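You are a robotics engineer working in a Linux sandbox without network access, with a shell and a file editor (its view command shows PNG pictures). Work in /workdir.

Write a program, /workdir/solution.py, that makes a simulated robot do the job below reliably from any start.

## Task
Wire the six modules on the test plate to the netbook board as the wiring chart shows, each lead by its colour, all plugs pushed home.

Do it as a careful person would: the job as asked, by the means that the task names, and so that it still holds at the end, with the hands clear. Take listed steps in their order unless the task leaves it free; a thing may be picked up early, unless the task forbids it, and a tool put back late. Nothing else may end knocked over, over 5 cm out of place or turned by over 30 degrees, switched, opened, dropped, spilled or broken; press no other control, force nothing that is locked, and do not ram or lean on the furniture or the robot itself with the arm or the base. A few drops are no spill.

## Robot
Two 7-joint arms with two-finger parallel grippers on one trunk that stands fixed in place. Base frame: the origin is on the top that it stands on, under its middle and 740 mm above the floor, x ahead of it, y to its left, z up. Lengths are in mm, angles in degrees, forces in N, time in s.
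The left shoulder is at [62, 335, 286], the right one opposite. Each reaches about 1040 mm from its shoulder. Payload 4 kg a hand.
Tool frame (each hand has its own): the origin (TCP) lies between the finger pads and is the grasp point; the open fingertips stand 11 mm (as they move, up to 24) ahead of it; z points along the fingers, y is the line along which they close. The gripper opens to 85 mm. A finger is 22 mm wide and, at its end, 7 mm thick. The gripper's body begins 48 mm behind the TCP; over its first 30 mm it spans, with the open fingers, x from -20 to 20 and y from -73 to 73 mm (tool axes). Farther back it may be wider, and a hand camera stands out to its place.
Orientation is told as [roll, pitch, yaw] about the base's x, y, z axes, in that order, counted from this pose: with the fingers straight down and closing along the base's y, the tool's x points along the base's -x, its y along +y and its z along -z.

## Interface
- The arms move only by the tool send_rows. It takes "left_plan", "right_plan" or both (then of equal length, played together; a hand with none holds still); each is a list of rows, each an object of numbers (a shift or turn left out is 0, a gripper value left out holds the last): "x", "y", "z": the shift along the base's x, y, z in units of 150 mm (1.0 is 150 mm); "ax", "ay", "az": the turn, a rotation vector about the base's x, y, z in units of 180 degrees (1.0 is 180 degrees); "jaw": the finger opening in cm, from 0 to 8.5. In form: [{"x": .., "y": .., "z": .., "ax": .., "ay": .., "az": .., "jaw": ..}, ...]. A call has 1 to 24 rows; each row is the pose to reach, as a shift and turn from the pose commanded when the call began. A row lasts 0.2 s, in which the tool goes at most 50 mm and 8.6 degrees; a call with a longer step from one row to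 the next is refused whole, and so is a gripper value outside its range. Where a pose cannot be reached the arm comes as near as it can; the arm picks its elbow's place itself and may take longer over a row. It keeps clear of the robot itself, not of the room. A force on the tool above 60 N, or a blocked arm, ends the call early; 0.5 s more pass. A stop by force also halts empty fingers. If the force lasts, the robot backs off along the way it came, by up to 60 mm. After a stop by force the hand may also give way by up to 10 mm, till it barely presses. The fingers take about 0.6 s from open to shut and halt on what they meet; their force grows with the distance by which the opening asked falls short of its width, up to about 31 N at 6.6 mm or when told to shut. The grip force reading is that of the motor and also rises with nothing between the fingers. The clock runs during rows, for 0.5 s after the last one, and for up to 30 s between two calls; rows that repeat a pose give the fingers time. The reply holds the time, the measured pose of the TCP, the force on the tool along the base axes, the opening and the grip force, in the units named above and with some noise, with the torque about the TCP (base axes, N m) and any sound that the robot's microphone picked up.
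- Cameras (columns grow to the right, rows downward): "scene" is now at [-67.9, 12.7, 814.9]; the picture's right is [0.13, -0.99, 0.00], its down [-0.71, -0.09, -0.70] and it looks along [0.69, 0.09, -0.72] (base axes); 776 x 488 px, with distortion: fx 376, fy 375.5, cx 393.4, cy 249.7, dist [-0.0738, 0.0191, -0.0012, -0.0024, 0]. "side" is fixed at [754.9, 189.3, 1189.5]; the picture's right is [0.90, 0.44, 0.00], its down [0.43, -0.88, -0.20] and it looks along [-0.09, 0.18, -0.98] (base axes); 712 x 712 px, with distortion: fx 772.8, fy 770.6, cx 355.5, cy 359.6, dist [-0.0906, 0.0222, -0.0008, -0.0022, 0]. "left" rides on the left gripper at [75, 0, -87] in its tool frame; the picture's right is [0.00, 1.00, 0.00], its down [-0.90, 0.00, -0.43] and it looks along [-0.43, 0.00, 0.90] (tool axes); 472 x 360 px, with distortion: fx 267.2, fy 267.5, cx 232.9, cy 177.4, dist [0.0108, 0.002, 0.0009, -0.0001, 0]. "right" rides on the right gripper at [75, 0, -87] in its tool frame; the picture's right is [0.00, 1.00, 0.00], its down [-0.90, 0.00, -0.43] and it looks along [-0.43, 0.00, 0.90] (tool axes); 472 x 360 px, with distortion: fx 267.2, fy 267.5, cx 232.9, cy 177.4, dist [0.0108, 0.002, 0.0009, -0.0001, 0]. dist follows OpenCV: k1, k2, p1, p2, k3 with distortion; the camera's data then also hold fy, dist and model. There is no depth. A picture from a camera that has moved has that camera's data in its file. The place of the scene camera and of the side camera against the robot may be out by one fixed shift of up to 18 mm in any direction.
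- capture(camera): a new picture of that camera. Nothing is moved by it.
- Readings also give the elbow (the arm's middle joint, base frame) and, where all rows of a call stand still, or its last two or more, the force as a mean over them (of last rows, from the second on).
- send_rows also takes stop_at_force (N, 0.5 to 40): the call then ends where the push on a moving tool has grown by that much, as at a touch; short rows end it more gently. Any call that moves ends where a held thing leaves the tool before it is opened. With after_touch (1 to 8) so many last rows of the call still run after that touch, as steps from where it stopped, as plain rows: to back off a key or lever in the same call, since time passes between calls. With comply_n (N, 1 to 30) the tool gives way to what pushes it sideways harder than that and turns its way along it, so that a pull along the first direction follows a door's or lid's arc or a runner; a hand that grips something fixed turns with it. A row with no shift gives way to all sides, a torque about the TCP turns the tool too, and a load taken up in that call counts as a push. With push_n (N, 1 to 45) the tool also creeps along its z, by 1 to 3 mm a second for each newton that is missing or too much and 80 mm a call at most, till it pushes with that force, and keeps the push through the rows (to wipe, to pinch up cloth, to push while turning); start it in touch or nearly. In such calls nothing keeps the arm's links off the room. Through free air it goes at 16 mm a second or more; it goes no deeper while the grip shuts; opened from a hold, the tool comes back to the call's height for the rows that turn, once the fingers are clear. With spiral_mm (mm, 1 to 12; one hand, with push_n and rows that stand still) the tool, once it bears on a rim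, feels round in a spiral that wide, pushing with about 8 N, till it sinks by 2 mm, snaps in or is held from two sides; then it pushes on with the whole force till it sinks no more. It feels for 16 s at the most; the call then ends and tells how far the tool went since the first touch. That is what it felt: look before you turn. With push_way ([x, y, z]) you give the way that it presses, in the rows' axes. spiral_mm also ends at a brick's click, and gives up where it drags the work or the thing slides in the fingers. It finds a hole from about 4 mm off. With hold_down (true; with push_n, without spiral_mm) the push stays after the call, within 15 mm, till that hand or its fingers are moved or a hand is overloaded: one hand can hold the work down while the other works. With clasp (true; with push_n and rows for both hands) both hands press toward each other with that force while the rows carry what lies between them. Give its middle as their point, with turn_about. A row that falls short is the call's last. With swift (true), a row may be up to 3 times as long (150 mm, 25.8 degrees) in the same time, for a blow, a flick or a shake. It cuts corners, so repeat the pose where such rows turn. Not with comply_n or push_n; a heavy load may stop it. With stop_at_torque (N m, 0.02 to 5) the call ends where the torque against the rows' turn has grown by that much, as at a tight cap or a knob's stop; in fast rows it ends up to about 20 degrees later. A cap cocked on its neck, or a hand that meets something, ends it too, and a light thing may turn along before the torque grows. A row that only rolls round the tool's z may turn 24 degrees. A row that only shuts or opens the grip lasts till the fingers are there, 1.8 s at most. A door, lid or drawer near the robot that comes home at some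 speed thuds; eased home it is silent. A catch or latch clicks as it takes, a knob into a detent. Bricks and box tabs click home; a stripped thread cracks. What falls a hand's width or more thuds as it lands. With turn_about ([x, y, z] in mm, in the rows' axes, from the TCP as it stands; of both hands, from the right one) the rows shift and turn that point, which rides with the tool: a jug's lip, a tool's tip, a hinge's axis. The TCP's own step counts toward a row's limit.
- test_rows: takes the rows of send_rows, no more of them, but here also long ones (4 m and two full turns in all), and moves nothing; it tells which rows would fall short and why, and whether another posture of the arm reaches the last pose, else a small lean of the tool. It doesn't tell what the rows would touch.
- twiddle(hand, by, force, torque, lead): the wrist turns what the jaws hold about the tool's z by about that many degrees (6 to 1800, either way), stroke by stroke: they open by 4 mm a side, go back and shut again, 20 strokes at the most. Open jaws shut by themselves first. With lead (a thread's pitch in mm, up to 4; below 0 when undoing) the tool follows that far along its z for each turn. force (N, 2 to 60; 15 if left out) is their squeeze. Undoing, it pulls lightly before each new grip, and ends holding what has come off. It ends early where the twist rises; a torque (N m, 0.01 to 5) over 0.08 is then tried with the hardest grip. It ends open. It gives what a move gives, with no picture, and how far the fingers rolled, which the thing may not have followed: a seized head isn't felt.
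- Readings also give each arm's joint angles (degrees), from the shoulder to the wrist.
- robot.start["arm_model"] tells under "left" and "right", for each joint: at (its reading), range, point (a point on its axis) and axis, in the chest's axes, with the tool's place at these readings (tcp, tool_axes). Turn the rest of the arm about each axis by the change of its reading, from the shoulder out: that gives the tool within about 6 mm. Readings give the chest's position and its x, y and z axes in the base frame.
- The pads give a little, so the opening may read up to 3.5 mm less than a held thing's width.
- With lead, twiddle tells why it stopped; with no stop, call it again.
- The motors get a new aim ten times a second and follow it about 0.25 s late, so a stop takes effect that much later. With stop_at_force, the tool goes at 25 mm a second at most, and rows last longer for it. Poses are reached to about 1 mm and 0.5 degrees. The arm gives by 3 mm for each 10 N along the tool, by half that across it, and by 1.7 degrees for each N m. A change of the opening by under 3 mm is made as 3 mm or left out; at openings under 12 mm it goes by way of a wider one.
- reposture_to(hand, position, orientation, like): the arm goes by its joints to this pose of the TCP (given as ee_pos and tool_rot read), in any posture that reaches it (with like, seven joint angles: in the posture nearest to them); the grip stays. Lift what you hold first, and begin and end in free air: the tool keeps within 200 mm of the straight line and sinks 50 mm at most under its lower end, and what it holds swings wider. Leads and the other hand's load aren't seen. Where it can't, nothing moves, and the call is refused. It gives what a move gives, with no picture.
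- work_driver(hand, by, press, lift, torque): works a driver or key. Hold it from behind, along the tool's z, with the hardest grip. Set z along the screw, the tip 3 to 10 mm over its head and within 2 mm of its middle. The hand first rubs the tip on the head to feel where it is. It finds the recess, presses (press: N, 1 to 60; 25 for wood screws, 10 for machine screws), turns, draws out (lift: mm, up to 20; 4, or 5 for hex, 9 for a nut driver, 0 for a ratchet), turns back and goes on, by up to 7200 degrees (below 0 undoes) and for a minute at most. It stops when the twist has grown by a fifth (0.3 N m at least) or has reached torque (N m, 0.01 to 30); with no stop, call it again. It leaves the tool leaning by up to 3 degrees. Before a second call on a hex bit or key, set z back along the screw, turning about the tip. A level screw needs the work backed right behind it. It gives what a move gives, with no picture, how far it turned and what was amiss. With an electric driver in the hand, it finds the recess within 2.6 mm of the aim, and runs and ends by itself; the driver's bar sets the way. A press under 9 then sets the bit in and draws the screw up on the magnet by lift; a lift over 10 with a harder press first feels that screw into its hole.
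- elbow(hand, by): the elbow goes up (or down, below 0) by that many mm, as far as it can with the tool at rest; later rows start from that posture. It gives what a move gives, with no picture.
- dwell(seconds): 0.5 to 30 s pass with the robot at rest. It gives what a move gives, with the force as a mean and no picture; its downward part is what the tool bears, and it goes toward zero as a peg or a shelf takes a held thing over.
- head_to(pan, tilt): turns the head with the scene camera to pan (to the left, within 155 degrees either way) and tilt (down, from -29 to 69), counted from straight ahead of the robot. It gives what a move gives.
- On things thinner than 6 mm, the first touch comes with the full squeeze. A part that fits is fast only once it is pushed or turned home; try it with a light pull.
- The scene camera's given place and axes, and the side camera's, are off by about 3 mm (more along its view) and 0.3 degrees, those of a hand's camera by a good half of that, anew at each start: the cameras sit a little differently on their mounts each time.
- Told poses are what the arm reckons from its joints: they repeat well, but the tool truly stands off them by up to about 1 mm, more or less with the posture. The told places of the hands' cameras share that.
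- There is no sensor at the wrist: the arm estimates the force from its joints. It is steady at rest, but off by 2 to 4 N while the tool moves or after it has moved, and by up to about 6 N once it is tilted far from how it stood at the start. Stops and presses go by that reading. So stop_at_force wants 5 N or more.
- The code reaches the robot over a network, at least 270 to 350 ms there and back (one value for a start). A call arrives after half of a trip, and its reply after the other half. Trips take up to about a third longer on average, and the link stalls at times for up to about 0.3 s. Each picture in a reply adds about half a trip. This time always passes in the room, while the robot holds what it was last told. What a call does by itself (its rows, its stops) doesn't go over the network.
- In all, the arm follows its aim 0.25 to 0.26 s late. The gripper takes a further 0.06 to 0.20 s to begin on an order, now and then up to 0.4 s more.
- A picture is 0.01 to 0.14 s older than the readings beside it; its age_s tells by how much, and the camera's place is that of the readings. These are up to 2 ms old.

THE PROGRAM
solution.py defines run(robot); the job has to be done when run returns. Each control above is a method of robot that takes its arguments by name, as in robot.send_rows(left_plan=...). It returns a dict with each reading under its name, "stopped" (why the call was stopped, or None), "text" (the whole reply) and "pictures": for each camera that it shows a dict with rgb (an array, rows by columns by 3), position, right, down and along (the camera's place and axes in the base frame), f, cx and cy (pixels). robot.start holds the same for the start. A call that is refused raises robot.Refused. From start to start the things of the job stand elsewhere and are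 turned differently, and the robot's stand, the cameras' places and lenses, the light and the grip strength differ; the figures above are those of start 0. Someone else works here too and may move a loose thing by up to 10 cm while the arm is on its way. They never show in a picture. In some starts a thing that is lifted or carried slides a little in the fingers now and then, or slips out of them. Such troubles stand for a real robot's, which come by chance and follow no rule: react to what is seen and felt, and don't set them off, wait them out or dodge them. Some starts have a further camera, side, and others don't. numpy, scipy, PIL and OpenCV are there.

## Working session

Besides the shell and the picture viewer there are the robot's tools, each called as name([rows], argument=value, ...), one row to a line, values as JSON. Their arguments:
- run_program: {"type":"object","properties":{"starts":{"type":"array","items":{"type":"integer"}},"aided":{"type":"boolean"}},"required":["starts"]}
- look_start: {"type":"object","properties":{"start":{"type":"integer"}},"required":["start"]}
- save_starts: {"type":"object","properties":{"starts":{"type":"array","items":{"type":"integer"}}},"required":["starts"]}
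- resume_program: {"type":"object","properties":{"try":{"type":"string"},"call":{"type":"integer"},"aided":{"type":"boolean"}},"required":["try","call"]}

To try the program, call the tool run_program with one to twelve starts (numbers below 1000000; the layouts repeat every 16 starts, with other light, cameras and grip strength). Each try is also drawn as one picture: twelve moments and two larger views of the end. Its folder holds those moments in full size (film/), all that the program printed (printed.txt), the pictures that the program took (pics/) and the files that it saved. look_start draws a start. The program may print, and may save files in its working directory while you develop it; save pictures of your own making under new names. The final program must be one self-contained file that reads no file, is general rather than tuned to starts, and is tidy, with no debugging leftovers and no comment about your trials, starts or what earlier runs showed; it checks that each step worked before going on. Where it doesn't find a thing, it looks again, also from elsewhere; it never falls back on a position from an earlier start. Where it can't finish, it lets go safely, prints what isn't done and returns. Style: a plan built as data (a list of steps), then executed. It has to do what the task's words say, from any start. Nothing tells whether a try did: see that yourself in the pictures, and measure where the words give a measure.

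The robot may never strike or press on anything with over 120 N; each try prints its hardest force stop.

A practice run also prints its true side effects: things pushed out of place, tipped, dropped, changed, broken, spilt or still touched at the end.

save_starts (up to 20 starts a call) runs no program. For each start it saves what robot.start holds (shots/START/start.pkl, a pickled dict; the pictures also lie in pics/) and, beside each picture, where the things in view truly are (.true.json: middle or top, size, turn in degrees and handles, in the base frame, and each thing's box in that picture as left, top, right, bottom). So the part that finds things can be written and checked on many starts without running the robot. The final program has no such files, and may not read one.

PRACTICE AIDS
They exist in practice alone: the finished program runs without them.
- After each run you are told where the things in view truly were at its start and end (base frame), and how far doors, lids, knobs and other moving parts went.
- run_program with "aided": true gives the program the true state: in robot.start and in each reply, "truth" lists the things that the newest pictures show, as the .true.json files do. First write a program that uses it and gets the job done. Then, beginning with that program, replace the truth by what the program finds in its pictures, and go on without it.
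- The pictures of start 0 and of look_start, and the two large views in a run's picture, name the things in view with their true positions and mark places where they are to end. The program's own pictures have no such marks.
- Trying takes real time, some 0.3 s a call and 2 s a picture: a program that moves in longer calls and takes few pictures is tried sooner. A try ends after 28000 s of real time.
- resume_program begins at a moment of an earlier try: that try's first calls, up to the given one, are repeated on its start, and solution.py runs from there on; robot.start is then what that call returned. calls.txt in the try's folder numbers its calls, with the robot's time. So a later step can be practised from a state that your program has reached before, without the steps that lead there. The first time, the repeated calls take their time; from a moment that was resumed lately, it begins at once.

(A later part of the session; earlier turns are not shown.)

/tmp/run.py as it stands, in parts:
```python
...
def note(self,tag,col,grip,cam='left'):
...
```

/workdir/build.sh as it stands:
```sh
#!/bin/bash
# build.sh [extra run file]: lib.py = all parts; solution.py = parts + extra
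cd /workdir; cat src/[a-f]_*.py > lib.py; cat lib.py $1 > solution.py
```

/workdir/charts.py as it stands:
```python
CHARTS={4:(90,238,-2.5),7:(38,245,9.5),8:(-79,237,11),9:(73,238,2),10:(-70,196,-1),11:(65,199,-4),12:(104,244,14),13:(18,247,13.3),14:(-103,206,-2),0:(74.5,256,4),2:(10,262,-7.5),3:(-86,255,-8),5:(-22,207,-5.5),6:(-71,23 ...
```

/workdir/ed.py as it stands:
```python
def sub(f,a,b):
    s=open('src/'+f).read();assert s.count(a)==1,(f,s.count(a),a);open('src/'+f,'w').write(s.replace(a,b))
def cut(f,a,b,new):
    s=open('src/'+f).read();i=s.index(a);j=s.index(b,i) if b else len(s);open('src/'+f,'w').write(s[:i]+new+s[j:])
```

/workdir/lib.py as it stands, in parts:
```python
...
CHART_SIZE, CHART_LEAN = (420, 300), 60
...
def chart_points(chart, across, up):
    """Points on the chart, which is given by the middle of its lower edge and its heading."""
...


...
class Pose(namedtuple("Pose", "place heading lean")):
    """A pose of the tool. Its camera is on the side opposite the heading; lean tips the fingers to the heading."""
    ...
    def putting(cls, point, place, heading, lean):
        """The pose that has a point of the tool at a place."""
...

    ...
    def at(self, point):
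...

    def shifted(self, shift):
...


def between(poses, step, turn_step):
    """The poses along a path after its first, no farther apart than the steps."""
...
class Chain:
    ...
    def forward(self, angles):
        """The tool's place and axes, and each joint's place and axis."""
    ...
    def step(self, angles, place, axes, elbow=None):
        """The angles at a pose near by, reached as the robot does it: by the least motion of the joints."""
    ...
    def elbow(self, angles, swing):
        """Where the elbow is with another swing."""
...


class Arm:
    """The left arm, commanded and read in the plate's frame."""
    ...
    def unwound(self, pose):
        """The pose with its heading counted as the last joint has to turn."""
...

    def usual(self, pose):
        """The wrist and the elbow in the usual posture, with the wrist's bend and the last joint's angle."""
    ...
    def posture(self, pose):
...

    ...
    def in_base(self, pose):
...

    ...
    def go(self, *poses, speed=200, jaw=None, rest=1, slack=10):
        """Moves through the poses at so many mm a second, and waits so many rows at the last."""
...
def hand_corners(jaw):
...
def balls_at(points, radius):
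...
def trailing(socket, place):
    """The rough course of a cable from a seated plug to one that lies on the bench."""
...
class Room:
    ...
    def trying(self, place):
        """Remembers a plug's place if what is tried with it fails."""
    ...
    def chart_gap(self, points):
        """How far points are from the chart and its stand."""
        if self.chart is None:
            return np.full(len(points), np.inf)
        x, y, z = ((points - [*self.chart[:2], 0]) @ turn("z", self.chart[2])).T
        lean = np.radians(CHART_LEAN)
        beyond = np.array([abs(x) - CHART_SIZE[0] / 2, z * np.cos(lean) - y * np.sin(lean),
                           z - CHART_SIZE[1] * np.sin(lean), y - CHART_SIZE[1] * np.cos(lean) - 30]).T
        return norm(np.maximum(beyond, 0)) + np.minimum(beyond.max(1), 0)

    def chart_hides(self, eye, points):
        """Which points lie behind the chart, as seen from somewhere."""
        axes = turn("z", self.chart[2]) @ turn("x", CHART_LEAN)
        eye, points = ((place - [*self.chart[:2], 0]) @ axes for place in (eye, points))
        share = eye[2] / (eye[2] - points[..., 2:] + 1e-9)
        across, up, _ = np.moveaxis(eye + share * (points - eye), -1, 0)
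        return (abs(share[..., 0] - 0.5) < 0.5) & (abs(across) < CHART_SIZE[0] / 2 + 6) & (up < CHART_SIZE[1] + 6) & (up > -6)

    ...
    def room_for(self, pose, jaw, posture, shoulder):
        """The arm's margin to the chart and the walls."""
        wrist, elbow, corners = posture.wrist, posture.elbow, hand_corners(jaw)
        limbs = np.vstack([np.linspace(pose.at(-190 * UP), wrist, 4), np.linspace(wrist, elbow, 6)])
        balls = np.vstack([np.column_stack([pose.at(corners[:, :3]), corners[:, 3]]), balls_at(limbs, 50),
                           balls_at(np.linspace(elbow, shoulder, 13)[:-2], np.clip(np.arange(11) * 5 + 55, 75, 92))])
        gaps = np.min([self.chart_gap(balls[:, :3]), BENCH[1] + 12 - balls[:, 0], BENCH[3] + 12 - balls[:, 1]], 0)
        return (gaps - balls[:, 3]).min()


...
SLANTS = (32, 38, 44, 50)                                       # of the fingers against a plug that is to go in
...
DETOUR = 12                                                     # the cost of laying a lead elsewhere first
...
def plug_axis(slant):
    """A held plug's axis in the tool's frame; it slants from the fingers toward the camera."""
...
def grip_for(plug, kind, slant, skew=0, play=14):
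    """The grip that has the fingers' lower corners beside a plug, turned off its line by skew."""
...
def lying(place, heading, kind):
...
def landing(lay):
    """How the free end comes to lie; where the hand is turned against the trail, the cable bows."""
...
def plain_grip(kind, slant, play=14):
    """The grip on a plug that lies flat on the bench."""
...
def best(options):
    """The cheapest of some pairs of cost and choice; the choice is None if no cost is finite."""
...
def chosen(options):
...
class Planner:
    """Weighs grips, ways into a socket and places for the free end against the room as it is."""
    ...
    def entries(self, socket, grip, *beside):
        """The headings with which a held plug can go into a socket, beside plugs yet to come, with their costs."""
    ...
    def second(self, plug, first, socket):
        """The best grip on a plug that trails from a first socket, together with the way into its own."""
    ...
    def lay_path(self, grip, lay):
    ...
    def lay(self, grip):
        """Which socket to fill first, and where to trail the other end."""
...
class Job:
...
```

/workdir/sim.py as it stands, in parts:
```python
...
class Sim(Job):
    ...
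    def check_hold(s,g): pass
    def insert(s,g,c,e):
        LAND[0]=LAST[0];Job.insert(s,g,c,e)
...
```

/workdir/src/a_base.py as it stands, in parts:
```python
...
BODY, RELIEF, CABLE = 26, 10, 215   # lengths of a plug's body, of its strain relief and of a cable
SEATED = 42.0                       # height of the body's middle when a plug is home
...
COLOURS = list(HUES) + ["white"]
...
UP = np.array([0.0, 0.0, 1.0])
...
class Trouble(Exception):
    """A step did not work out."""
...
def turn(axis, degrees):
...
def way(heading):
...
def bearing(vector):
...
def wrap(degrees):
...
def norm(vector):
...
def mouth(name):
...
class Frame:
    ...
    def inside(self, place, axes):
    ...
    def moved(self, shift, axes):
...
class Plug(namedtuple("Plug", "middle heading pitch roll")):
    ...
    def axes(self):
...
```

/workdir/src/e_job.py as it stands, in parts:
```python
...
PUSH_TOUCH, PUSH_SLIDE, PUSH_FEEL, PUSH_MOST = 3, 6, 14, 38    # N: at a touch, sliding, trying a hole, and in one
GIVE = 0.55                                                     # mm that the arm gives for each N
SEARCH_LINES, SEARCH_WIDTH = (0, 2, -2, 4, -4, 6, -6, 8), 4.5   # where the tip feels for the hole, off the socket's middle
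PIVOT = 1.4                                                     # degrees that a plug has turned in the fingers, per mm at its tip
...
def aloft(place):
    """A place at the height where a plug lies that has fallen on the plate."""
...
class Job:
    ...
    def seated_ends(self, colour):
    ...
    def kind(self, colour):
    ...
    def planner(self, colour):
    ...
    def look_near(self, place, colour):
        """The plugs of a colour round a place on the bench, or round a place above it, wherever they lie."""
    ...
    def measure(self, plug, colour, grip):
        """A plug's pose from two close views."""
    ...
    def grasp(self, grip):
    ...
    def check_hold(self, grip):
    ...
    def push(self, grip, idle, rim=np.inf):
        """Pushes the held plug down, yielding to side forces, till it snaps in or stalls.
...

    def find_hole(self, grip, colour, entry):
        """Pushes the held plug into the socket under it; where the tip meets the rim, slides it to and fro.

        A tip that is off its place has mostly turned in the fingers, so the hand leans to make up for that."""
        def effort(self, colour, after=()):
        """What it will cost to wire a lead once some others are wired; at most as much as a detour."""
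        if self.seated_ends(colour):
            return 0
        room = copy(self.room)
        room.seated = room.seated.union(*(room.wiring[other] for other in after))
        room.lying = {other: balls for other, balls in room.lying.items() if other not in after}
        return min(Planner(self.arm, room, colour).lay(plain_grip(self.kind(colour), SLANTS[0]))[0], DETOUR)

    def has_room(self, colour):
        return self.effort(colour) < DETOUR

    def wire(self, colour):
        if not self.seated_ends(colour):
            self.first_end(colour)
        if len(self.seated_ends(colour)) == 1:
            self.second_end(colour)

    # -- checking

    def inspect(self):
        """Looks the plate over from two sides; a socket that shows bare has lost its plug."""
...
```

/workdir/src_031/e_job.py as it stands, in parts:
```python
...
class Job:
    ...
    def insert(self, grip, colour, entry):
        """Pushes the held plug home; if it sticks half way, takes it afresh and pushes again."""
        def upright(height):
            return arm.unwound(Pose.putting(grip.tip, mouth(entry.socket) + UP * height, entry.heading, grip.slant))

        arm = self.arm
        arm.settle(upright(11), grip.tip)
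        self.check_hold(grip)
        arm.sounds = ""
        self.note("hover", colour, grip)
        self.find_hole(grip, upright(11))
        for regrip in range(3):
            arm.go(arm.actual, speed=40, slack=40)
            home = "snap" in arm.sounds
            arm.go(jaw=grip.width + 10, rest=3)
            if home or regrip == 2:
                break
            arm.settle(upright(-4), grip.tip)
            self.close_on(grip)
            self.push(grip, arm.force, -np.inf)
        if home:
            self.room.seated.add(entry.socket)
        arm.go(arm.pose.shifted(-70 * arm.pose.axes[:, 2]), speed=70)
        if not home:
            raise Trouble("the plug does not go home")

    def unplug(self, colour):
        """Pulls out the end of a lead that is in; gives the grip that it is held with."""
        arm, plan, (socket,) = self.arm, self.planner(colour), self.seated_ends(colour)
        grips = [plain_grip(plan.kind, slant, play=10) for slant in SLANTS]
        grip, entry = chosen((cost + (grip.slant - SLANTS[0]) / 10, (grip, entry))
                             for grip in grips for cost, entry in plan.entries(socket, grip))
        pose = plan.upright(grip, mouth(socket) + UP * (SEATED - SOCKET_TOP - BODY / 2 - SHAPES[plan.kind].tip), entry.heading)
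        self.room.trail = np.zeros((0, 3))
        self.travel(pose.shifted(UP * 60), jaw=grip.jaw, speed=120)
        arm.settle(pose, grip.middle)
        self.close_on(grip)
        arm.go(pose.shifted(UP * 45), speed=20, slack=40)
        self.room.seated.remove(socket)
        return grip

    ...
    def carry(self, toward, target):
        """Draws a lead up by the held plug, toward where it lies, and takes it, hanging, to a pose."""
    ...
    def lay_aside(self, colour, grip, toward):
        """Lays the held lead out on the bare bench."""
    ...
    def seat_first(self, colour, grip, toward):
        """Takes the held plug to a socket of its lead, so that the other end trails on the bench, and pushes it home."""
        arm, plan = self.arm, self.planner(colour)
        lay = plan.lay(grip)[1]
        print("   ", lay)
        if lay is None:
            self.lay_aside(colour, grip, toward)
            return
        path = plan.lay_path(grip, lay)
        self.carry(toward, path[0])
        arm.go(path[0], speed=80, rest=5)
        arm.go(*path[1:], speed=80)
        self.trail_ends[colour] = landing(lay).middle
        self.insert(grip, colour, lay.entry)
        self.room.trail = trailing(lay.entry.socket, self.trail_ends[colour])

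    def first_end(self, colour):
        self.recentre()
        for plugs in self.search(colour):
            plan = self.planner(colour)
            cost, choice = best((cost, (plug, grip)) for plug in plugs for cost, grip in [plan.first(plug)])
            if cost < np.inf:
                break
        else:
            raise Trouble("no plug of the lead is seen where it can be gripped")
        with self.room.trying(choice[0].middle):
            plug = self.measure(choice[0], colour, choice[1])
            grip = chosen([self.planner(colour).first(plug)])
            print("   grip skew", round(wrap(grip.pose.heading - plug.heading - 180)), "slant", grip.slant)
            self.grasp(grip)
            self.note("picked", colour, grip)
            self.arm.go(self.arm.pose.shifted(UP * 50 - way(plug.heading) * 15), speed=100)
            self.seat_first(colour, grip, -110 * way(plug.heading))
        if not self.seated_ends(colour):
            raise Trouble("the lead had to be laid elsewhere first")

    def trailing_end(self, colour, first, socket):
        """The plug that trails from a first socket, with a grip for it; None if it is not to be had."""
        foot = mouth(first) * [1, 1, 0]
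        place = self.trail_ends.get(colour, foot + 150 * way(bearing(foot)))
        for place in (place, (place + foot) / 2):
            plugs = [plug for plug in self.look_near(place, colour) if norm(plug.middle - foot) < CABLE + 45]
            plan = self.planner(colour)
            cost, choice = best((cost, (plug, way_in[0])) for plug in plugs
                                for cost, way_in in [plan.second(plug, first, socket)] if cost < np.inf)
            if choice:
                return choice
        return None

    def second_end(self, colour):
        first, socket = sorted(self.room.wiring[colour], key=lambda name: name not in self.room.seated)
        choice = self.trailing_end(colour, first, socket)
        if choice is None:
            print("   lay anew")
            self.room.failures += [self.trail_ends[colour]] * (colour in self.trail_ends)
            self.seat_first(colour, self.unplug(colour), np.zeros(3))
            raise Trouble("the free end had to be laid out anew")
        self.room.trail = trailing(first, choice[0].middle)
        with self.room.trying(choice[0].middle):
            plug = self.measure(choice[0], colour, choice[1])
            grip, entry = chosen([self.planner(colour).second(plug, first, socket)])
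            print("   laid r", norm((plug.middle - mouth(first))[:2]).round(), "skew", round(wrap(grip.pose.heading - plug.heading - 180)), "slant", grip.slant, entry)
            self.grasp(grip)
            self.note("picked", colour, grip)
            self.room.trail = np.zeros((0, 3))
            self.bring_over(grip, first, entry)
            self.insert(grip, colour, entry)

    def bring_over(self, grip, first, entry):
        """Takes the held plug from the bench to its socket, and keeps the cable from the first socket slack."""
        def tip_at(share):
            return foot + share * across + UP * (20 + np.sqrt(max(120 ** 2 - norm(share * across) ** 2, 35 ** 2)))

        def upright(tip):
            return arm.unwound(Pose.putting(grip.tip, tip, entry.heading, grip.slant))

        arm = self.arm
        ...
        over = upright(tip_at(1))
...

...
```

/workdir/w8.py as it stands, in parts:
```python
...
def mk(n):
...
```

```bash
cd /workdir; cp src/e_job.py /tmp/broken.py; python3 - <<'EOF'
from ed import *
b=open('/tmp/broken.py').read();old=open('src_031/e_job.py').read()
head=b[:b.index('    def find_hole(')];tail=b[b.index('    def wire('):]
mid=old[old.index('    def find_hole('):old.index('    def wire(')]
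open('src/e_job.py','w').write(head+mid+tail)
cut('e_job.py','    def has_room(self','    def wire(','''    def effort(self, colour, after=()):
        """What it will cost to wire a lead once some others are wired; at most as much as a detour."""
        if self.seated_ends(colour):
            return 0
        room = copy(self.room)
        room.seated = room.seated.union(*(room.wiring[other] for other in after))
        room.lying = {other: balls for other, balls in room.lying.items() if other not in after}
        return min(Planner(self.arm, room, colour).lay(plain_grip(self.kind(colour), SLANTS[0]))[0], DETOUR)

    def has_room(self, colour):
        return self.effort(colour) < DETOUR

''')
cut('e_job.py','    def find_hole(','    def insert(','''    def find_hole(self, grip, colour, entry):
        """Pushes the held plug into the socket under it; where the tip meets the rim, slides it to and fro.

        A tip that is off its place has mostly turned in the fingers, so the hand leans to make up for that."""
        def is_clear(lean):
            return any(other == entry for _, other in plan.entries(entry.socket, grip._replace(slant=lean)))

        arm, plan, idle = self.arm, self.planner(colour), self.arm.force
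        rim, entered = self.push(grip, idle)
        for index, along in enumerate(SEARCH_LINES):
            if entered:
                return
            lean = next(filter(is_clear, grip.slant + PIVOT * along * np.array([1, 0.5])), grip.slant)
            height = arm.pose.at(grip.tip)[2] + GIVE * ((arm.force - idle)[2] - PUSH_SLIDE)
            tip = mouth(entry.socket) * [1, 1, 0] + along * way(entry.heading) + UP * height
            line = arm.unwound(Pose.putting(grip.tip, tip, entry.heading, lean))
            side = SEARCH_WIDTH * way(entry.heading + 90) * (-1) ** index
            arm.go(line, speed=30, slack=40)
            arm.go(line.shifted(side), line.shifted(-side), line, speed=6, slack=40)
            depth, entered = self.push(grip, idle, rim)
            rim = min(rim, depth)
        if not entered:
            raise Trouble("the plug does not find the hole")

''')
sub('e_job.py','self.find_hole(grip, upright(11))','self.find_hole(grip, colour, entry)')
cut('e_job.py','    def unplug(','        pose = plan.upright(grip, mouth(socket) + UP * (SEATED','''    def unplug(self, colour, cable_heading):
        """Pulls out the end of a lead that is in, best from the side opposite its cable; gives the grip on it."""
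        arm, plan, (socket,) = self.arm, self.planner(colour), self.seated_ends(colour)
        grips = [plain_grip(plan.kind, slant, play=10) for slant in SLANTS]
        grip, entry = chosen((cost + (grip.slant - SLANTS[0]) / 10 + (wrap(entry.heading - cable_heading) / 40) ** 2, (grip, entry))
                             for grip in grips for cost, entry in plan.entries(socket, grip))
''')
cut('e_job.py','''        if lay is None:
            self.lay_aside''','    def first_end(','''        if lay is None:
            self.lay_aside(colour, grip, toward)
            return
        path = plan.lay_path(grip, lay)
        try:
            self.carry(toward, path[0])
        except Trouble:
            self.check_hold(grip)
            self.lay_aside(colour, grip, toward * (arm.pose.place[2] < 150))
            return
        arm.go(path[0], speed=80, rest=5)
        arm.go(*path[1:], speed=80)
        self.free_ends[colour] = landing(lay).middle
        self.insert(grip, colour, lay.entry)
        self.room.trail = trailing(lay.entry.socket, self.free_ends[colour])

''')
cut('e_job.py','    def trailing_end(','    def bring_over(','''    def trailing_end(self, colour, first, socket):
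        """The plug that trails from a first socket, with a grip for it; None if it is not to be had."""
        place = self.free_ends.setdefault(colour, aloft(mouth(socket)))
        for place in (place, aloft((2 * place + mouth(first)) / 3)):
            plugs = [plug for plug in self.look_near(place, colour) if 45 < norm((plug.middle - mouth(first))[:2]) < CABLE + 45]
            plan = self.planner(colour)
            cost, choice = best((cost, (plug, way_in[0])) for plug in plugs
                                for cost, way_in in [plan.second(plug, first, socket)] if cost < np.inf)
            if choice:
                return choice
        return None

    def lay_anew(self, colour, first):
        """Takes the first end out and trails the lead again; if the cable may be round a finger, lays it aside instead."""
        place = self.free_ends.pop(colour)
        self.room.failures.append(place)
        cable_heading = bearing(place - mouth(first))
        grip = self.unplug(colour, cable_heading)
        self.laid_anew ^= {colour}
        if colour in self.laid_anew and abs(wrap(self.arm.pose.heading - cable_heading)) < 70:
            self.seat_first(colour, grip, np.zeros(3))
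        else:
            self.lay_aside(colour, grip, np.zeros(3))

    def second_end(self, colour):
        first, socket = sorted(self.room.wiring[colour], key=lambda name: name not in self.room.seated)
        choice = self.trailing_end(colour, first, socket)
        if choice is None:
            print("   lay anew")
            self.lay_anew(colour, first)
            raise Trouble("the free end had to be laid out anew")
        self.room.trail = trailing(first, choice[0].middle)
        with self.room.trying(choice[0].middle):
            plug = self.measure(choice[0], colour, choice[1])
            grip, entry = chosen([self.planner(colour).second(plug, first, socket)])
            print("   laid r", norm((plug.middle - mouth(first))[:2]).round(), "skew", round(wrap(grip.pose.heading - plug.heading - 180)), "slant", grip.slant, entry)
            self.grasp(grip)
        self.note("picked", colour, grip)
        self.room.trail = np.zeros((0, 3))
        try:
            self.bring_over(grip, first, entry)
            self.insert(grip, colour, entry)
            del self.free_ends[colour]
        except Trouble:
            self.free_ends[colour] = aloft(self.arm.pose.place)
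            raise

''')
s=open('ed.py').read().replace("s=open('src/'+f).read();i=s.index(a)","s=open('src/'+f).read();assert s.count(a)==1,a;i=s.index(a)");open('ed.py','w').write(s)
EOF
./build.sh /dev/null; python3 -c "import lib" && (cd src; git init -q 2>/dev/null; git add -A; git -c user.name=x -c user.email=x@x commit -qm recover; git log --oneline | head -1)
diff <(grep -o "def [a-z_]*" src_031/e_job.py) <(grep -o "def [a-z_]*" src/e_job.py)
export OMP_NUM_THREADS=1; nohup python3 sim.py 0 10 14 12 11 5 6 7 8 > /tmp/s0a.txt 2>&1 &
nohup python3 sim.py 0 15 13 0 1 2 3 4 9 > /tmp/s0b.txt 2>&1 &
sleep 45; cat /tmp/s0a.txt /tmp/s0b.txt
```

```text
0a1
> def aloft
27a29
> def is_clear
38a41
> def lay_anew
42a46
> def effortbash: git: command not found
bash: git: command not found
bash: git: command not found
```

```bash
cd /workdir; cp -r src src_035; cat > e7.py <<'EOF'
# fault injection: drops and pivots
RNG=[None];FAULT={};ARMED=[None]
_steer=Arm.steer
def steer(self,poses,speed=200,jaw=None):
    if ARMED[0]:
        ARMED[0]=None;path=list(between([self.pose,*poses],20,6));k=int(RNG[0].uniform(.1,1)*len(path))+1
        _steer(self,path[:k],speed,jaw);print('INJECT drop at',self.pose.place.round(),round(self.pose.heading),round(self.pose.lean),self.reply['clock'])
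        self.go(jaw=self.gap+10,rest=5);self.go(jaw=0,rest=3);raise Trouble('injected drop')
    _steer(self,poses,speed,jaw)
Arm.steer=steer
NOW=[None,None]
_fe,_se,_ca,_bo,_gr=Job.first_end,Job.second_end,Job.carry,Job.bring_over,Job.grasp
def fe(s,c): NOW[:]=c,1;_fe(s,c)
def se(s,c): NOW[:]=c,2;_se(s,c)
def take(kind):
    if FAULT.get(NOW[0])==kind+str(NOW[1]): FAULT.pop(NOW[0]);return True
def ca(s,*a): ARMED[0]=NOW[1]==1 and take('drop');_ca(s,*a)
def bo(s,*a): ARMED[0]=take('drop');_bo(s,*a)
_in=Job.insert
def ins(s,grip,c,e):
    if take('pivot'):
        th=RNG[0].choice([-1,1])*RNG[0].uniform(7,13);pv=grip.middle-6*plug_axis(grip.slant);print('INJECT pivot',round(th))
        grip=grip._replace(slant=grip.slant-th,tip=pv+turn('y',-th)@(grip.tip-pv))
    _in(s,grip,c,e)
Job.first_end,Job.second_end,Job.carry,Job.bring_over,Job.insert=fe,se,ca,bo,ins
def main(robot):
    VERB[0]=0;RNG[0]=np.random.default_rng(int(abs(robot.start['left_ee_pos'][0])*1000))
    FAULT.update(zip(COLOURS,RNG[0].permutation(KINDS)));print(FAULT);real_run(robot)
KINDS=['drop1','drop1','drop2','drop2','pivot1','pivot2']
EOF
sleep 500; cat /tmp/s0a.txt /tmp/s0b.txt
```

```text
10 ok 532s cpu 127 ['bwogry', 'green'] 
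14 FAIL Trouble('no plug of the lead is seen where it can be gripped') first_end:1485 < one:46 < <module>:64 chart [-103.  204.   -2.] == red== red
12 ok 471s cpu 188 ['bwogry', 'bwogry'] 
11 ok 483s cpu 122 ['bwogry'] 
15 ok 483s cpu 129 ['obwgry'] 
13 ok 475s cpu 169 ['obwgry'] 
0 ok 467s cpu 157 ['obwgry'] 
```

```bash
cd /workdir; cat > w10.py <<'EOF'
from w8 import *
import lib
for n in (14,10):
  J=mk(n)
  for c,v in J.plugs.items():
    if v[0].middle[0]<0: continue
    for pl in v:
        print(n,c,pl.middle.round(),round(pl.heading))
        for sl in (32,44,65,90,115):
            g=grip_for(pl,J.kind(c),sl);p=J.arm.unwound(g.pose);o=[]
            for sw in (21,40,55):
                lib.SWING_BEST=sw;po=J.arm.posture(p);o.append(round(J.room.room_for(p,g.jaw,po,J.arm.shoulder)))
            lib.SWING_BEST=21
            if po.margin>0: print('     ',sl,'reach',round(po.margin),'room',o)
EOF
OMP_NUM_THREADS=1 python3 w10.py; grep "fit red\|grip skew" runs/032_start222/log.txt | tail -6;grep -n "leant" runs/032_start222/log.txt | cut -c1-70 | sed -n '1p;$p'
```

```text
14 red [333. -62.   6.] -81
14 red [291. 198.   6.] 99
      115 reach 15 room [-19, -19, -21]
14 blue [238.  -4.   4.] -82
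      32 reach 71 room [-11, -9, -10]
      44 reach 65 room [0, 2, 0]
      65 reach 29 room [7, 9, 8]
14 blue [203. 258.   4.] 98
      65 reach 20 room [5, 7, 6]
      90 reach 72 room [13, 13, 12]
      115 reach 99 room [7, 5, 0]
14 white [ 262. -139.    4.] -88
14 white [254. 125.   4.] 92
      115 reach 29 room [-6, -5, -7]
10 red [319. -22.   6.] -77
      32 reach 12 room [-33, -32, -33]
      44 reach 1 room [-27, -26, -27]
10 red [259. 235.   6.] 103
      90 reach 11 room [-3, -3, -5]
      115 reach 55 room [4, 1, -4]
10 blue [ 225. -115.    4.] -90
      32 reach 23 room [-13, -11, -11]
      44 reach 16 room [-2, 0, 0]
10 blue [225. 147.   4.] 90
      90 reach 23 room [17, 18, 17]
      115 reach 54 room [12, 11, 7]
10 white [ 263. -152.    4.] -91
10 white [268. 111.   4.] 89
      115 reach 4 room [-16, -16, -18]
   grip skew -20 slant 38
   grip skew 0 slant 44
   fit red [333.  -56.9   6.2] [-77.8   6.5   4.8] 0.069
   grip skew 20 slant 32
   fit red [260.7  37.    7. ] [30.8  2.  -1.2] 0.066
   grip skew 0 slant 38
34:t=375.5 [ 258.8 -118.3   56.1] h101 l-52 e[ 0.  -0.4  1.5] f[ 3. -2
49:t=397.9 [251.1 -71.4  94. ] h101 l-52 e[0.5 0.1 0.8] f[ 2. -2. -1.]
```

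```bash
cd /workdir; ls runs/032_start222/film runs/032_start218/film | tr '\n' ' '; python3 - <<'EOF'
import cv2,glob,numpy as np
fs=sorted(glob.glob('/workdir/shots/*/pics/000_side.png'));print([f.split('/')[3] for f in fs])
ims=[cv2.imread(f) for f in fs if f.split('/')[3] in ('0','10','14','1006','1002','1018','1022')][:4]
cv2.imwrite('/workdir/v/a.png',np.hstack(ims[:2]))
EOF
```

```text
runs/032_start218/film: 00_0s.png 01_44s.png 02_84s.png 03_125s.png 04_180s.png 05_255s.png 06_352s.png 07_489s.png 08_678s.png 09_812s.png 10_957s.png 11_1098s.png  runs/032_start222/film: 00_0s.png 01_47s.png 02_86s.png 03_127s.png 04_180s.png 05_261s.png 06_362s.png 07_500s.png 08_693s.png 09_815s.png 10_956s.png 11_1066s.png ['0', '1', '10', '1000', '1001', '1002', '1003', '1004', '1005', '1006', '1007', '1008', '1009', '1010', '1011', '1012', '1013', '1014', '1015', '1016', '1017', '1018', '1019', '1020', '1021', '1022', '1023', '1024', '1025', '1026', '1027', '1028', '1029', '1030', '1031', '1032', '1033', '1034', '1035', '1036', '1037', '1038', '1039', '11', '12', '13', '14', '15', '2', '3', '4', '5', '6', '7', '8', '9']
```

View /workdir/v/a.png

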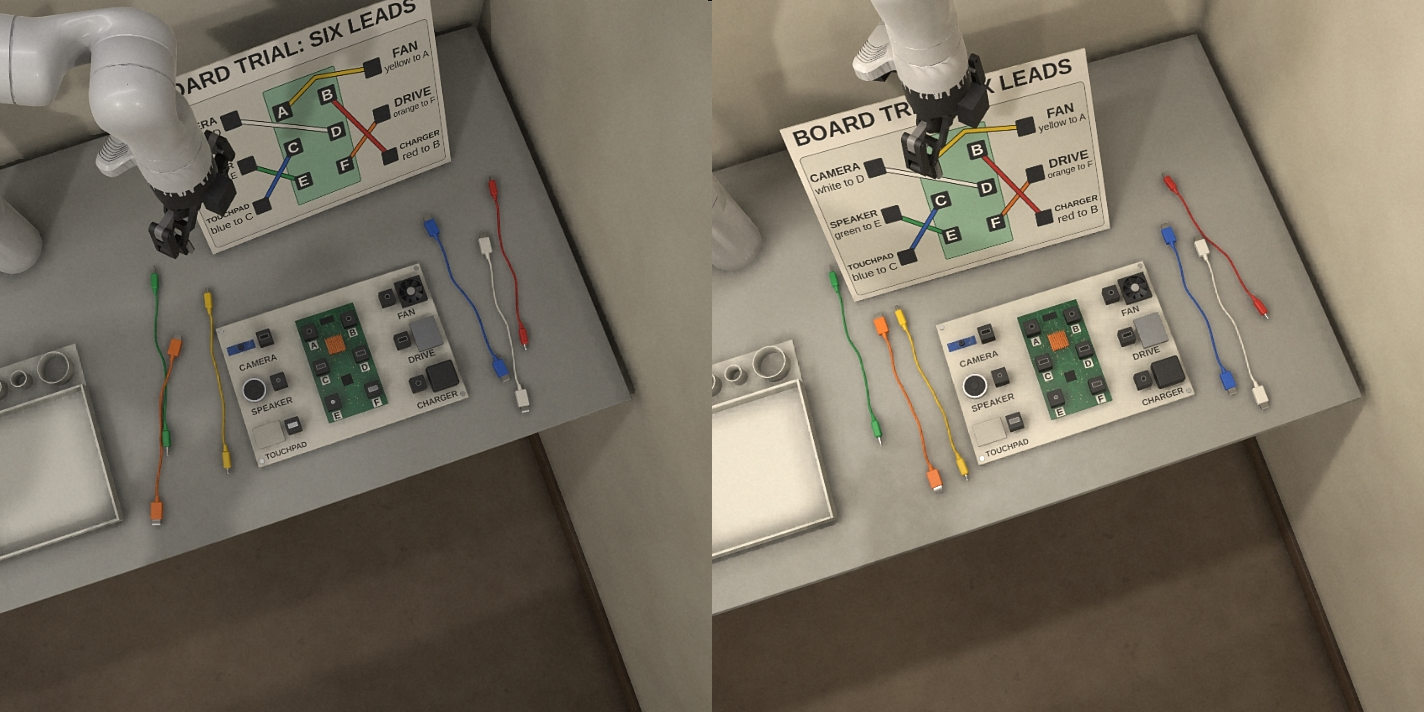

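```bash
cd /workdir; cat > w11.py <<'EOF'
from w8 import *
import re
def chartpts(ch):
    a=np.arange(-210,211,3.);u=np.arange(0,301,3.)
    return np.vstack([chart_points(ch,a,np.full(len(a),300.)),chart_points(ch,np.full(len(u),-210.),u)])
def link(J,pose,sw):
    a=J.arm;p=a.unwound(pose);q=np.radians([0,35,20,70,-10,80,150-p.heading]);el=a.frame.moved(a.usual(p)[1],np.eye(3)).origin
    q=a.chain.step(q,*a.in_base(p),elbow=el);q=a.chain.step(q,*a.in_base(p),elbow=a.chain.elbow(q,sw))
    _,_,P,A=a.chain.forward(q);S,E=a.frame.inside(P[[1,3]],np.eye(3))[0];ax=a.frame.axes.T@A[1];u=(E-S)/norm(E-S)
    L=(chartpts(J.room.chart)-S)@np.array([u,ax,np.cross(u,ax)]).T
    return q,L
def show(tag,J,pose,sw):
    q,L=link(J,pose,sw);L=L[(L[:,0]>0)&(L[:,0]<420)]
    o=[]
    for off in (0,45):
        d=np.hypot(L[:,1]-off,L[:,2]);i=d.argmin();o.append(f"off{off}: d{d[i]:.0f} at {L[i].round()}")
    print(tag,pose.place.round(),round(pose.heading),round(pose.lean),'sw',sw,'q',np.degrees(q[:4]).round(),*o)
for run in ('032_start218','032_start222','030_start106','030_start110'):
    n=int(run.split('start')[1])%16;J=mk(n);T=open(f'runs/{run}/log.txt').read().split('\n')
    J.room.chart=np.array([float(x) for x in re.findall(r'-?[\d.]+',T[[i for i,l in enumerate(T) if 'measure the' in l][0]+1])]);print(run,J.room.chart)
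    for i,l in enumerate(T):
        m=re.match(r"t=([\d.]+) \[(.*?)\] h(-?\d+) l(-?\d+).* sw(-?\d+) .*leant.*up to (\d+) N",l)
        if m: show(f'  LEAN{m[6]} t{m[1]}',J,Pose(np.array(m[2].split(),float),float(m[3]),float(m[4])),int(m[5]))
        if l.startswith('   fit') and 'grip skew' in T[i+1]:
            v=[float(x) for x in re.findall(r'-?\d+\.?\d*',l)];sk,sl=[int(x) for x in re.findall(r'-?\d+',T[i+1])];c=l.split()[1]
            if v[0]>150: show('  pick '+c,J,grip_for(lying(np.array(v[:3]),v[3],J.kind(c)),J.kind(c),sl,sk).pose,21)
EOF
OMP_NUM_THREADS=1 python3 w11.py | cut -c1-200
```

```text
032_start218 [-68. 197.  -1.]
  pick blue [224. -95.  25.] 91 -52 sw 21 q [-22.  81.  23.  37.] off0: d76 at [151.  57. -50.] off45: d51 at [151.  57. -50.]
  LEAN18 t226.1 [225. -96.  32.] 91 -52 sw 8 q [-25.  80.  10.  37.] off0: d73 at [153.  48. -54.] off45: d54 at [153.  48. -54.]
  LEAN22 t227.5 [225. -95.  29.] 91 -52 sw 8 q [-25.  80.  10.  37.] off0: d72 at [153.  48. -54.] off45: d54 at [153.  48. -54.]
  LEAN25 t228.9 [224. -95.  25.] 91 -52 sw 8 q [-25.  80.  10.  37.] off0: d71 at [153.  48. -53.] off45: d53 at [153.  48. -53.]
  LEAN26 t230.3 [225. -95.  25.] 91 -52 sw 8 q [-25.  80.  10.  37.] off0: d71 at [153.  48. -53.] off45: d53 at [153.  48. -53.]
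  LEAN26 t231.7 [224. -94.  24.] 91 -52 sw 8 q [-25.  80.  10.  37.] off0: d71 at [153.  48. -53.] off45: d53 at [153.  48. -53.]
  LEAN25 t233.9 [225. -94.  24.] 91 -52 sw 8 q [-25.  80.  10.  37.] off0: d71 at [153.  48. -52.] off45: d52 at [153.  48. -52.]
  LEAN23 t235.6 [223. -78.  69.] 91 -52 sw 9 q [-26.  75.  11.  41.] off0: d81 at [148.  46. -67.] off45: d67 at [148.  46. -67.]
  pick white [ 259. -132.   23.] 100 -58 sw 21 q [-20.  84.  23.  35.] off0: d74 at [151.  62. -41.] off45: d45 at [151.  62. -41.]
  LEAN14 t392.6 [ 259. -133.   54.] 100 -58 sw 18 q [-21.  81.  20.  37.] off0: d79 at [149.  61. -51.] off45: d53 at [149.  61. -51.]
  LEAN35 t394.0 [ 259. -134.   32.] 100 -58 sw 17 q [-21.  83.  19.  35.] off0: d74 at [151.  60. -45.] off45: d47 at [151.  60. -45.]
  LEAN36 t395.5 [ 260. -134.   30.] 100 -58 sw 17 q [-21.  83.  19.  35.] off0: d74 at [152.  59. -44.] off45: d46 at [152.  59. -44.]
  LEAN40 t396.9 [ 260. -132.   24.] 100 -58 sw 16 q [-21.  84.  18.  35.] off0: d72 at [152.  58. -43.] off45: d45 at [152.  58. -43.]
  LEAN40 t398.3 [ 259. -131.   22.] 100 -58 sw 16 q [-21.  84.  18.  35.] off0: d72 at [153.  58. -42.] off45: d45 at [153.  58. -42.]
  LEAN40 t399.7 [ 259. -131.   22.] 100 -58 sw 16 q [-21.  84.  18.  35.] off0: d72 at [153.  58. -43.] off45: d45 at [153.  58. -43.]
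  LEAN28 t401.9 [ 258. -131.   22.] 100 -58 sw 16 q [-21.  84.  18.  35.] off0: d72 at [152.  58. -43.] off45: d45 at [152.  58. -43.]
  LEAN22 t403.5 [ 258. -115.   66.] 100 -58 sw 18 q [-21.  78.  20.  40.] off0: d82 at [148.  58. -57.] off45: d59 at [148.  58. -57.]
  pick red [310.  -2.  23.] 118 -58 sw 21 q [-25.  76.  23.  57.] off0: d80 at [149.  49. -63.] off45: d63 at [149.  49. -63.]
032_start222 [-102.5   208.     -2.25]
  pick blue [200. 237.  23.] 257 -58 sw 21 q [-7. 84. 23. 36.] off0: d96 at [ 98.  88. -39.] off45: d57 at [ 97.  89. -37.]
  pick white [ 259. -118.   25.] 102 -52 sw 21 q [-19.  81.  23.  38.] off0: d78 at [113.  65. -44.] off45: d49 at [113.  65. -44.]
  LEAN12 t375.5 [ 259. -118.   56.] 101 -52 sw 3 q [-24.  77.   5.  37.] off0: d76 at [115.  54. -53.] off45: d53 at [115.  54. -53.]
  LEAN34 t376.9 [ 260. -117.   33.] 101 -52 sw 2 q [-25.  80.   4.  36.] off0: d72 at [118.  53. -48.] off45: d49 at [118.  53. -48.]
  LEAN37 t378.3 [ 260. -118.   30.] 101 -52 sw 2 q [-25.  80.   4.  36.] off0: d71 at [118.  53. -47.] off45: d48 at [118.  53. -47.]
  LEAN40 t379.7 [ 259. -118.   25.] 101 -52 sw 2 q [-24.  80.   4.  36.] off0: d71 at [118.  53. -47.] off45: d47 at [118.  53. -47.]
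  LEAN39 t381.1 [ 258. -118.   25.] 101 -52 sw 2 q [-24.  80.   4.  36.] off0: d71 at [118.  54. -47.] off45: d47 at [118.  54. -47.]
  LEAN40 t382.5 [ 259. -118.   24.] 101 -52 sw 2 q [-24.  80.   4.  36.] off0: d71 at [119.  53. -46.] off45: d47 at [119.  53. -46.]
  LEAN41 t384.7 [ 259. -118.   24.] 101 -52 sw 2 q [-24.  80.   4.  36.] off0: d71 at [118.  53. -46.] off45: d47 at [118.  53. -46.]
  LEAN41 t386.3 [ 257. -102.   69.] 101 -52 sw 2 q [-26.  75.   4.  41.] off0: d77 at [114.  51. -58.] off45: d59 at [114.  51. -58.]
  LEAN13 t393.9 [ 257. -103.   39.] 101 -52 sw 3 q [-25.  78.   5.  40.] off0: d73 at [117.  52. -52.] off45: d53 at [117.  52. -52.]
  LEAN13 t395.9 [ 257. -103.   40.] 101 -52 sw 3 q [-25.  78.   5.  40.] off0: d74 at [117.  52. -52.] off45: d53 at [117.  52. -52.]
  LEAN12 t397.9 [251. -71.  94.] 101 -52 sw 2 q [-28.  70.   4.  48.] off0: d82 at [111.  46. -68.] off45: d68 at [111.  46. -68.]
  pick white [246. 116.  25.] 238 -52 sw 21 q [-2. 86. 24. 24.] off0: d101 at [ 94.  93. -41.] off45: d61 at [ 91.  96. -33.]
  pick red [324. -43.  23.] 122 -58 sw 21 q [-21.  77.  23.  54.] off0: d80 at [112.  61. -51.] off45: d54 at [112.  61. -51.]
030_start106 [-71.5  195.    -0.75]
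  pick blue [222. -95.  25.] 101 -52 sw 21 q [-18.  75.  23.  54.] off0: d90 at [137.  64. -64.] off45: d67 at [137.  64. -64.]
  pick white [ 257. -132.   23.] 111 -58 sw 21 q [-15.  77.  23.  53.] off0: d91 at [137.  71. -56.] off45: d62 at [137.  71. -56.]
  pick red [319.  -5.  25.] 117 -52 sw 21 q [-25.  76.  23.  50.] off0: d77 at [146.  46. -62.] off45: d62 at [146.  46. -62.]
  pick white [ 246. -140.   23.] 181 -58 sw 21 q [13. 78. 23. 52.] off0: d137 at [ 86. 130. -45.] off45: d96 at [ 86. 130. -45.]
030_start110 [-103.5  205.5   -2. ]
  pick blue [199. 237.  23.] 257 -58 sw 21 q [-7. 84. 23. 36.] off0: d93 at [ 99.  84. -39.] off45: d54 at [ 98.  85. -37.]
  pick white [ 256. -118.   23.] 112 -58 sw 21 q [-15.  76.  23.  56.] off0: d86 at [105.  69. -51.] off45: d57 at [105.  69. -51.]
  pick red [324. -43.  23.] 122 -58 sw 21 q [-21.  77.  23.  53.] off0: d77 at [112.  57. -51.] off45: d53 at [112.  57. -51.]
```

```bash
cd /workdir; cat /tmp/s0a.txt /tmp/s0b.txt; pkill -f sim.py; python3 - <<'EOF'
from ed import *
cut('c_arm.py','''        x, y, z = ((points - [*self.chart[:2], 0]) @ turn("z", self.chart[2])).T''','    def chart_hides(','''        local = (points - [*self.chart[:2], 0]) @ turn("z", self.chart[2])
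        across, up, out = (local @ turn("x", CHART_LEAN)).T
        beyond = np.array([abs(across) - CHART_SIZE[0] / 2, up - CHART_SIZE[1], out]).T
        behind = local[:, 1] - CHART_SIZE[1] * np.cos(np.radians(CHART_LEAN)) - 30
        return np.maximum(norm(np.maximum(beyond, 0)) + np.minimum(beyond.max(1), 0), behind)

''')
cut('c_arm.py','''        """The arm's margin to the chart and the walls."""''','        gaps = np.min([self.chart_gap(balls','''        """The arm's margin to the chart and the walls; next to the shoulder, the upper arm bulges to its left."""
        wrist, elbow, corners = posture.wrist, posture.elbow, hand_corners(jaw)
        limbs = np.vstack([np.linspace(pose.at(-190 * UP), wrist, 4), np.linspace(wrist, elbow, 6)])
        upper = np.linspace(shoulder, elbow, 15)
        balls = np.vstack([np.column_stack([pose.at(corners[:, :3]), corners[:, 3]]), balls_at(limbs, 48),
                           balls_at(upper[2:7] + 42 * way(bearing(elbow - shoulder) + 90), 58), balls_at(upper[6::2], 72)])
''')
EOF
./build.sh /dev/null; cat > w10.py <<'EOF'
from w8 import *
import lib
for n in (14,10):
  J=mk(n)
  for c,v in J.plugs.items():
    if v[0].middle[0]<0: continue
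    for pl in v:
        print(n,c,pl.middle.round(),round(pl.heading))
        for sl in (32,44,65,90,115,135):
          o=[]
          for sk in (0,10,20,30,40,50):
            r=[]
            for s in (sk,-sk):
              g=grip_for(pl,J.kind(c),sl,s);p=J.arm.unwound(g.pose);po=J.arm.posture(p)
              if po.margin>5: r.append(round(J.room.room_for(p,g.jaw,po,J.arm.shoulder)))
            o.append(max(r) if r else '.')
          if set(o)!={'.'}: print('     ',sl,*o)
for n in sorted(CHARTS):
    J=mk(n);o=[]
    for sl in SLANTS:
        p=J.planner('white').upright(plain_grip('flat',sl),mouth('CAMERA')-UP*9,270);o.append(round(J.room.room_for(p,27,J.arm.posture(p),J.arm.shoulder)))
    print(n,o,end=' | ')
EOF
OMP_NUM_THREADS=1 python3 w10.py
```

```text
10 ok 532s cpu 127 ['bwogry', 'green'] 
14 FAIL Trouble('no plug of the lead is seen where it can be gripped') first_end:1485 < one:46 < <module>:64 chart [-103.  204.   -2.] == red== red
12 ok 471s cpu 188 ['bwogry', 'bwogry'] 
11 ok 483s cpu 122 ['bwogry'] 
5 ok 479s cpu 124 ['obwgry'] 
15 ok 483s cpu 129 ['obwgry'] 
13 ok 475s cpu 169 ['obwgry'] 
0 ok 467s cpu 157 ['obwgry'] 
1 ok 463s cpu 129 ['obwgry'] 
14 red [333. -62.   6.] -81
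      32 . -20 -6 3 8 12
      44 . . -4 5 10 13
14 red [291. 198.   6.] 99
      32 . . . . -4 8
      44 . . . . -1 10
      65 . . . . -1 7
      115 3 11 16 20 22 23
      135 -10 10 -4 -22 -50 -32
14 blue [238.  -4.   4.] -82
      32 -4 4 3 15 19 23
      44 4 12 17 21 25 27
      65 6 11 16 19 22 24
14 blue [203. 258.   4.] 98
      32 . . 0 7 1 -3
      44 . -6 7 9 3 -1
      65 3 10 16 15 11 1
      90 20 20 20 20 20 20
      115 19 23 18 8 -8 -35
      135 -37 -28 -30 -47 -66 -86
14 white [ 262. -139.    4.] -88
      32 . -10 2 9 15 21
      44 . -6 5 12 17 22
      65 . . . . . 6
14 white [254. 125.   4.] 92
      32 . . . . 11 19
      44 . . . . 12 20
      65 . . . . 9 16
      115 5 13 17 20 23 25
      135 -1 -1 -16 -33 -15 9
10 red [319. -22.   6.] -77
      32 -22 -2 10 19 24 29
      44 . 3 16 23 28 32
      65 . . . . 10 14
10 red [259. 235.   6.] 103
      32 . . . . 12 23
      44 . . . . 17 26
      65 . . . 10 21 29
      90 10 10 10 11 11 11
      115 21 18 0 -15 -18 -15
      135 -10 -4 -31 -53 -77 -65
10 blue [ 225. -115.    4.] -90
      32 -14 6 18 26 34 40
      44 -5 14 24 32 39 43
      65 . . 17 24 30 34
10 blue [225. 147.   4.] 90
      32 . . . 21 35 41
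      44 . . . 25 37 43
      65 . . 16 26 34 40
      90 17 18 18 18 18 18
      115 25 13 2 3 -16 -8
      135 -7 -16 -47 -57 -44 -46
10 white [ 263. -152.    4.] -91
      32 . -16 5 17 26 34
      44 . . 10 21 29 35
10 white [268. 111.   4.] 89
      32 . . . . 21 34
      44 . . . . 22 34
      65 . . . . 15 25
      115 . 15 24 30 34 33
      135 -21 -10 -19 -35 -16 -3
0 [59, 47, 34, 1] | 2 [87, 75, 63, 30] | 3 [70, 58, 46, 13] | 4 [61, 49, 37, 3] | 5 [34, 22, 9, -24] | 6 [44, 32, 20, -13] | 7 [40, 28, 16, -17] | 8 [45, 38, 26, -7] | 9 [49, 37, 24, -9] | 10 [18, 6, -5, -40] | 11 [30, 18, 6, -28] | 12 [16, 4, -6, -39] | 13 [37, 26, 15, -18] | 14 [26, 14, 2, -32] | 15 [54, 42, 29, -4] | 
```

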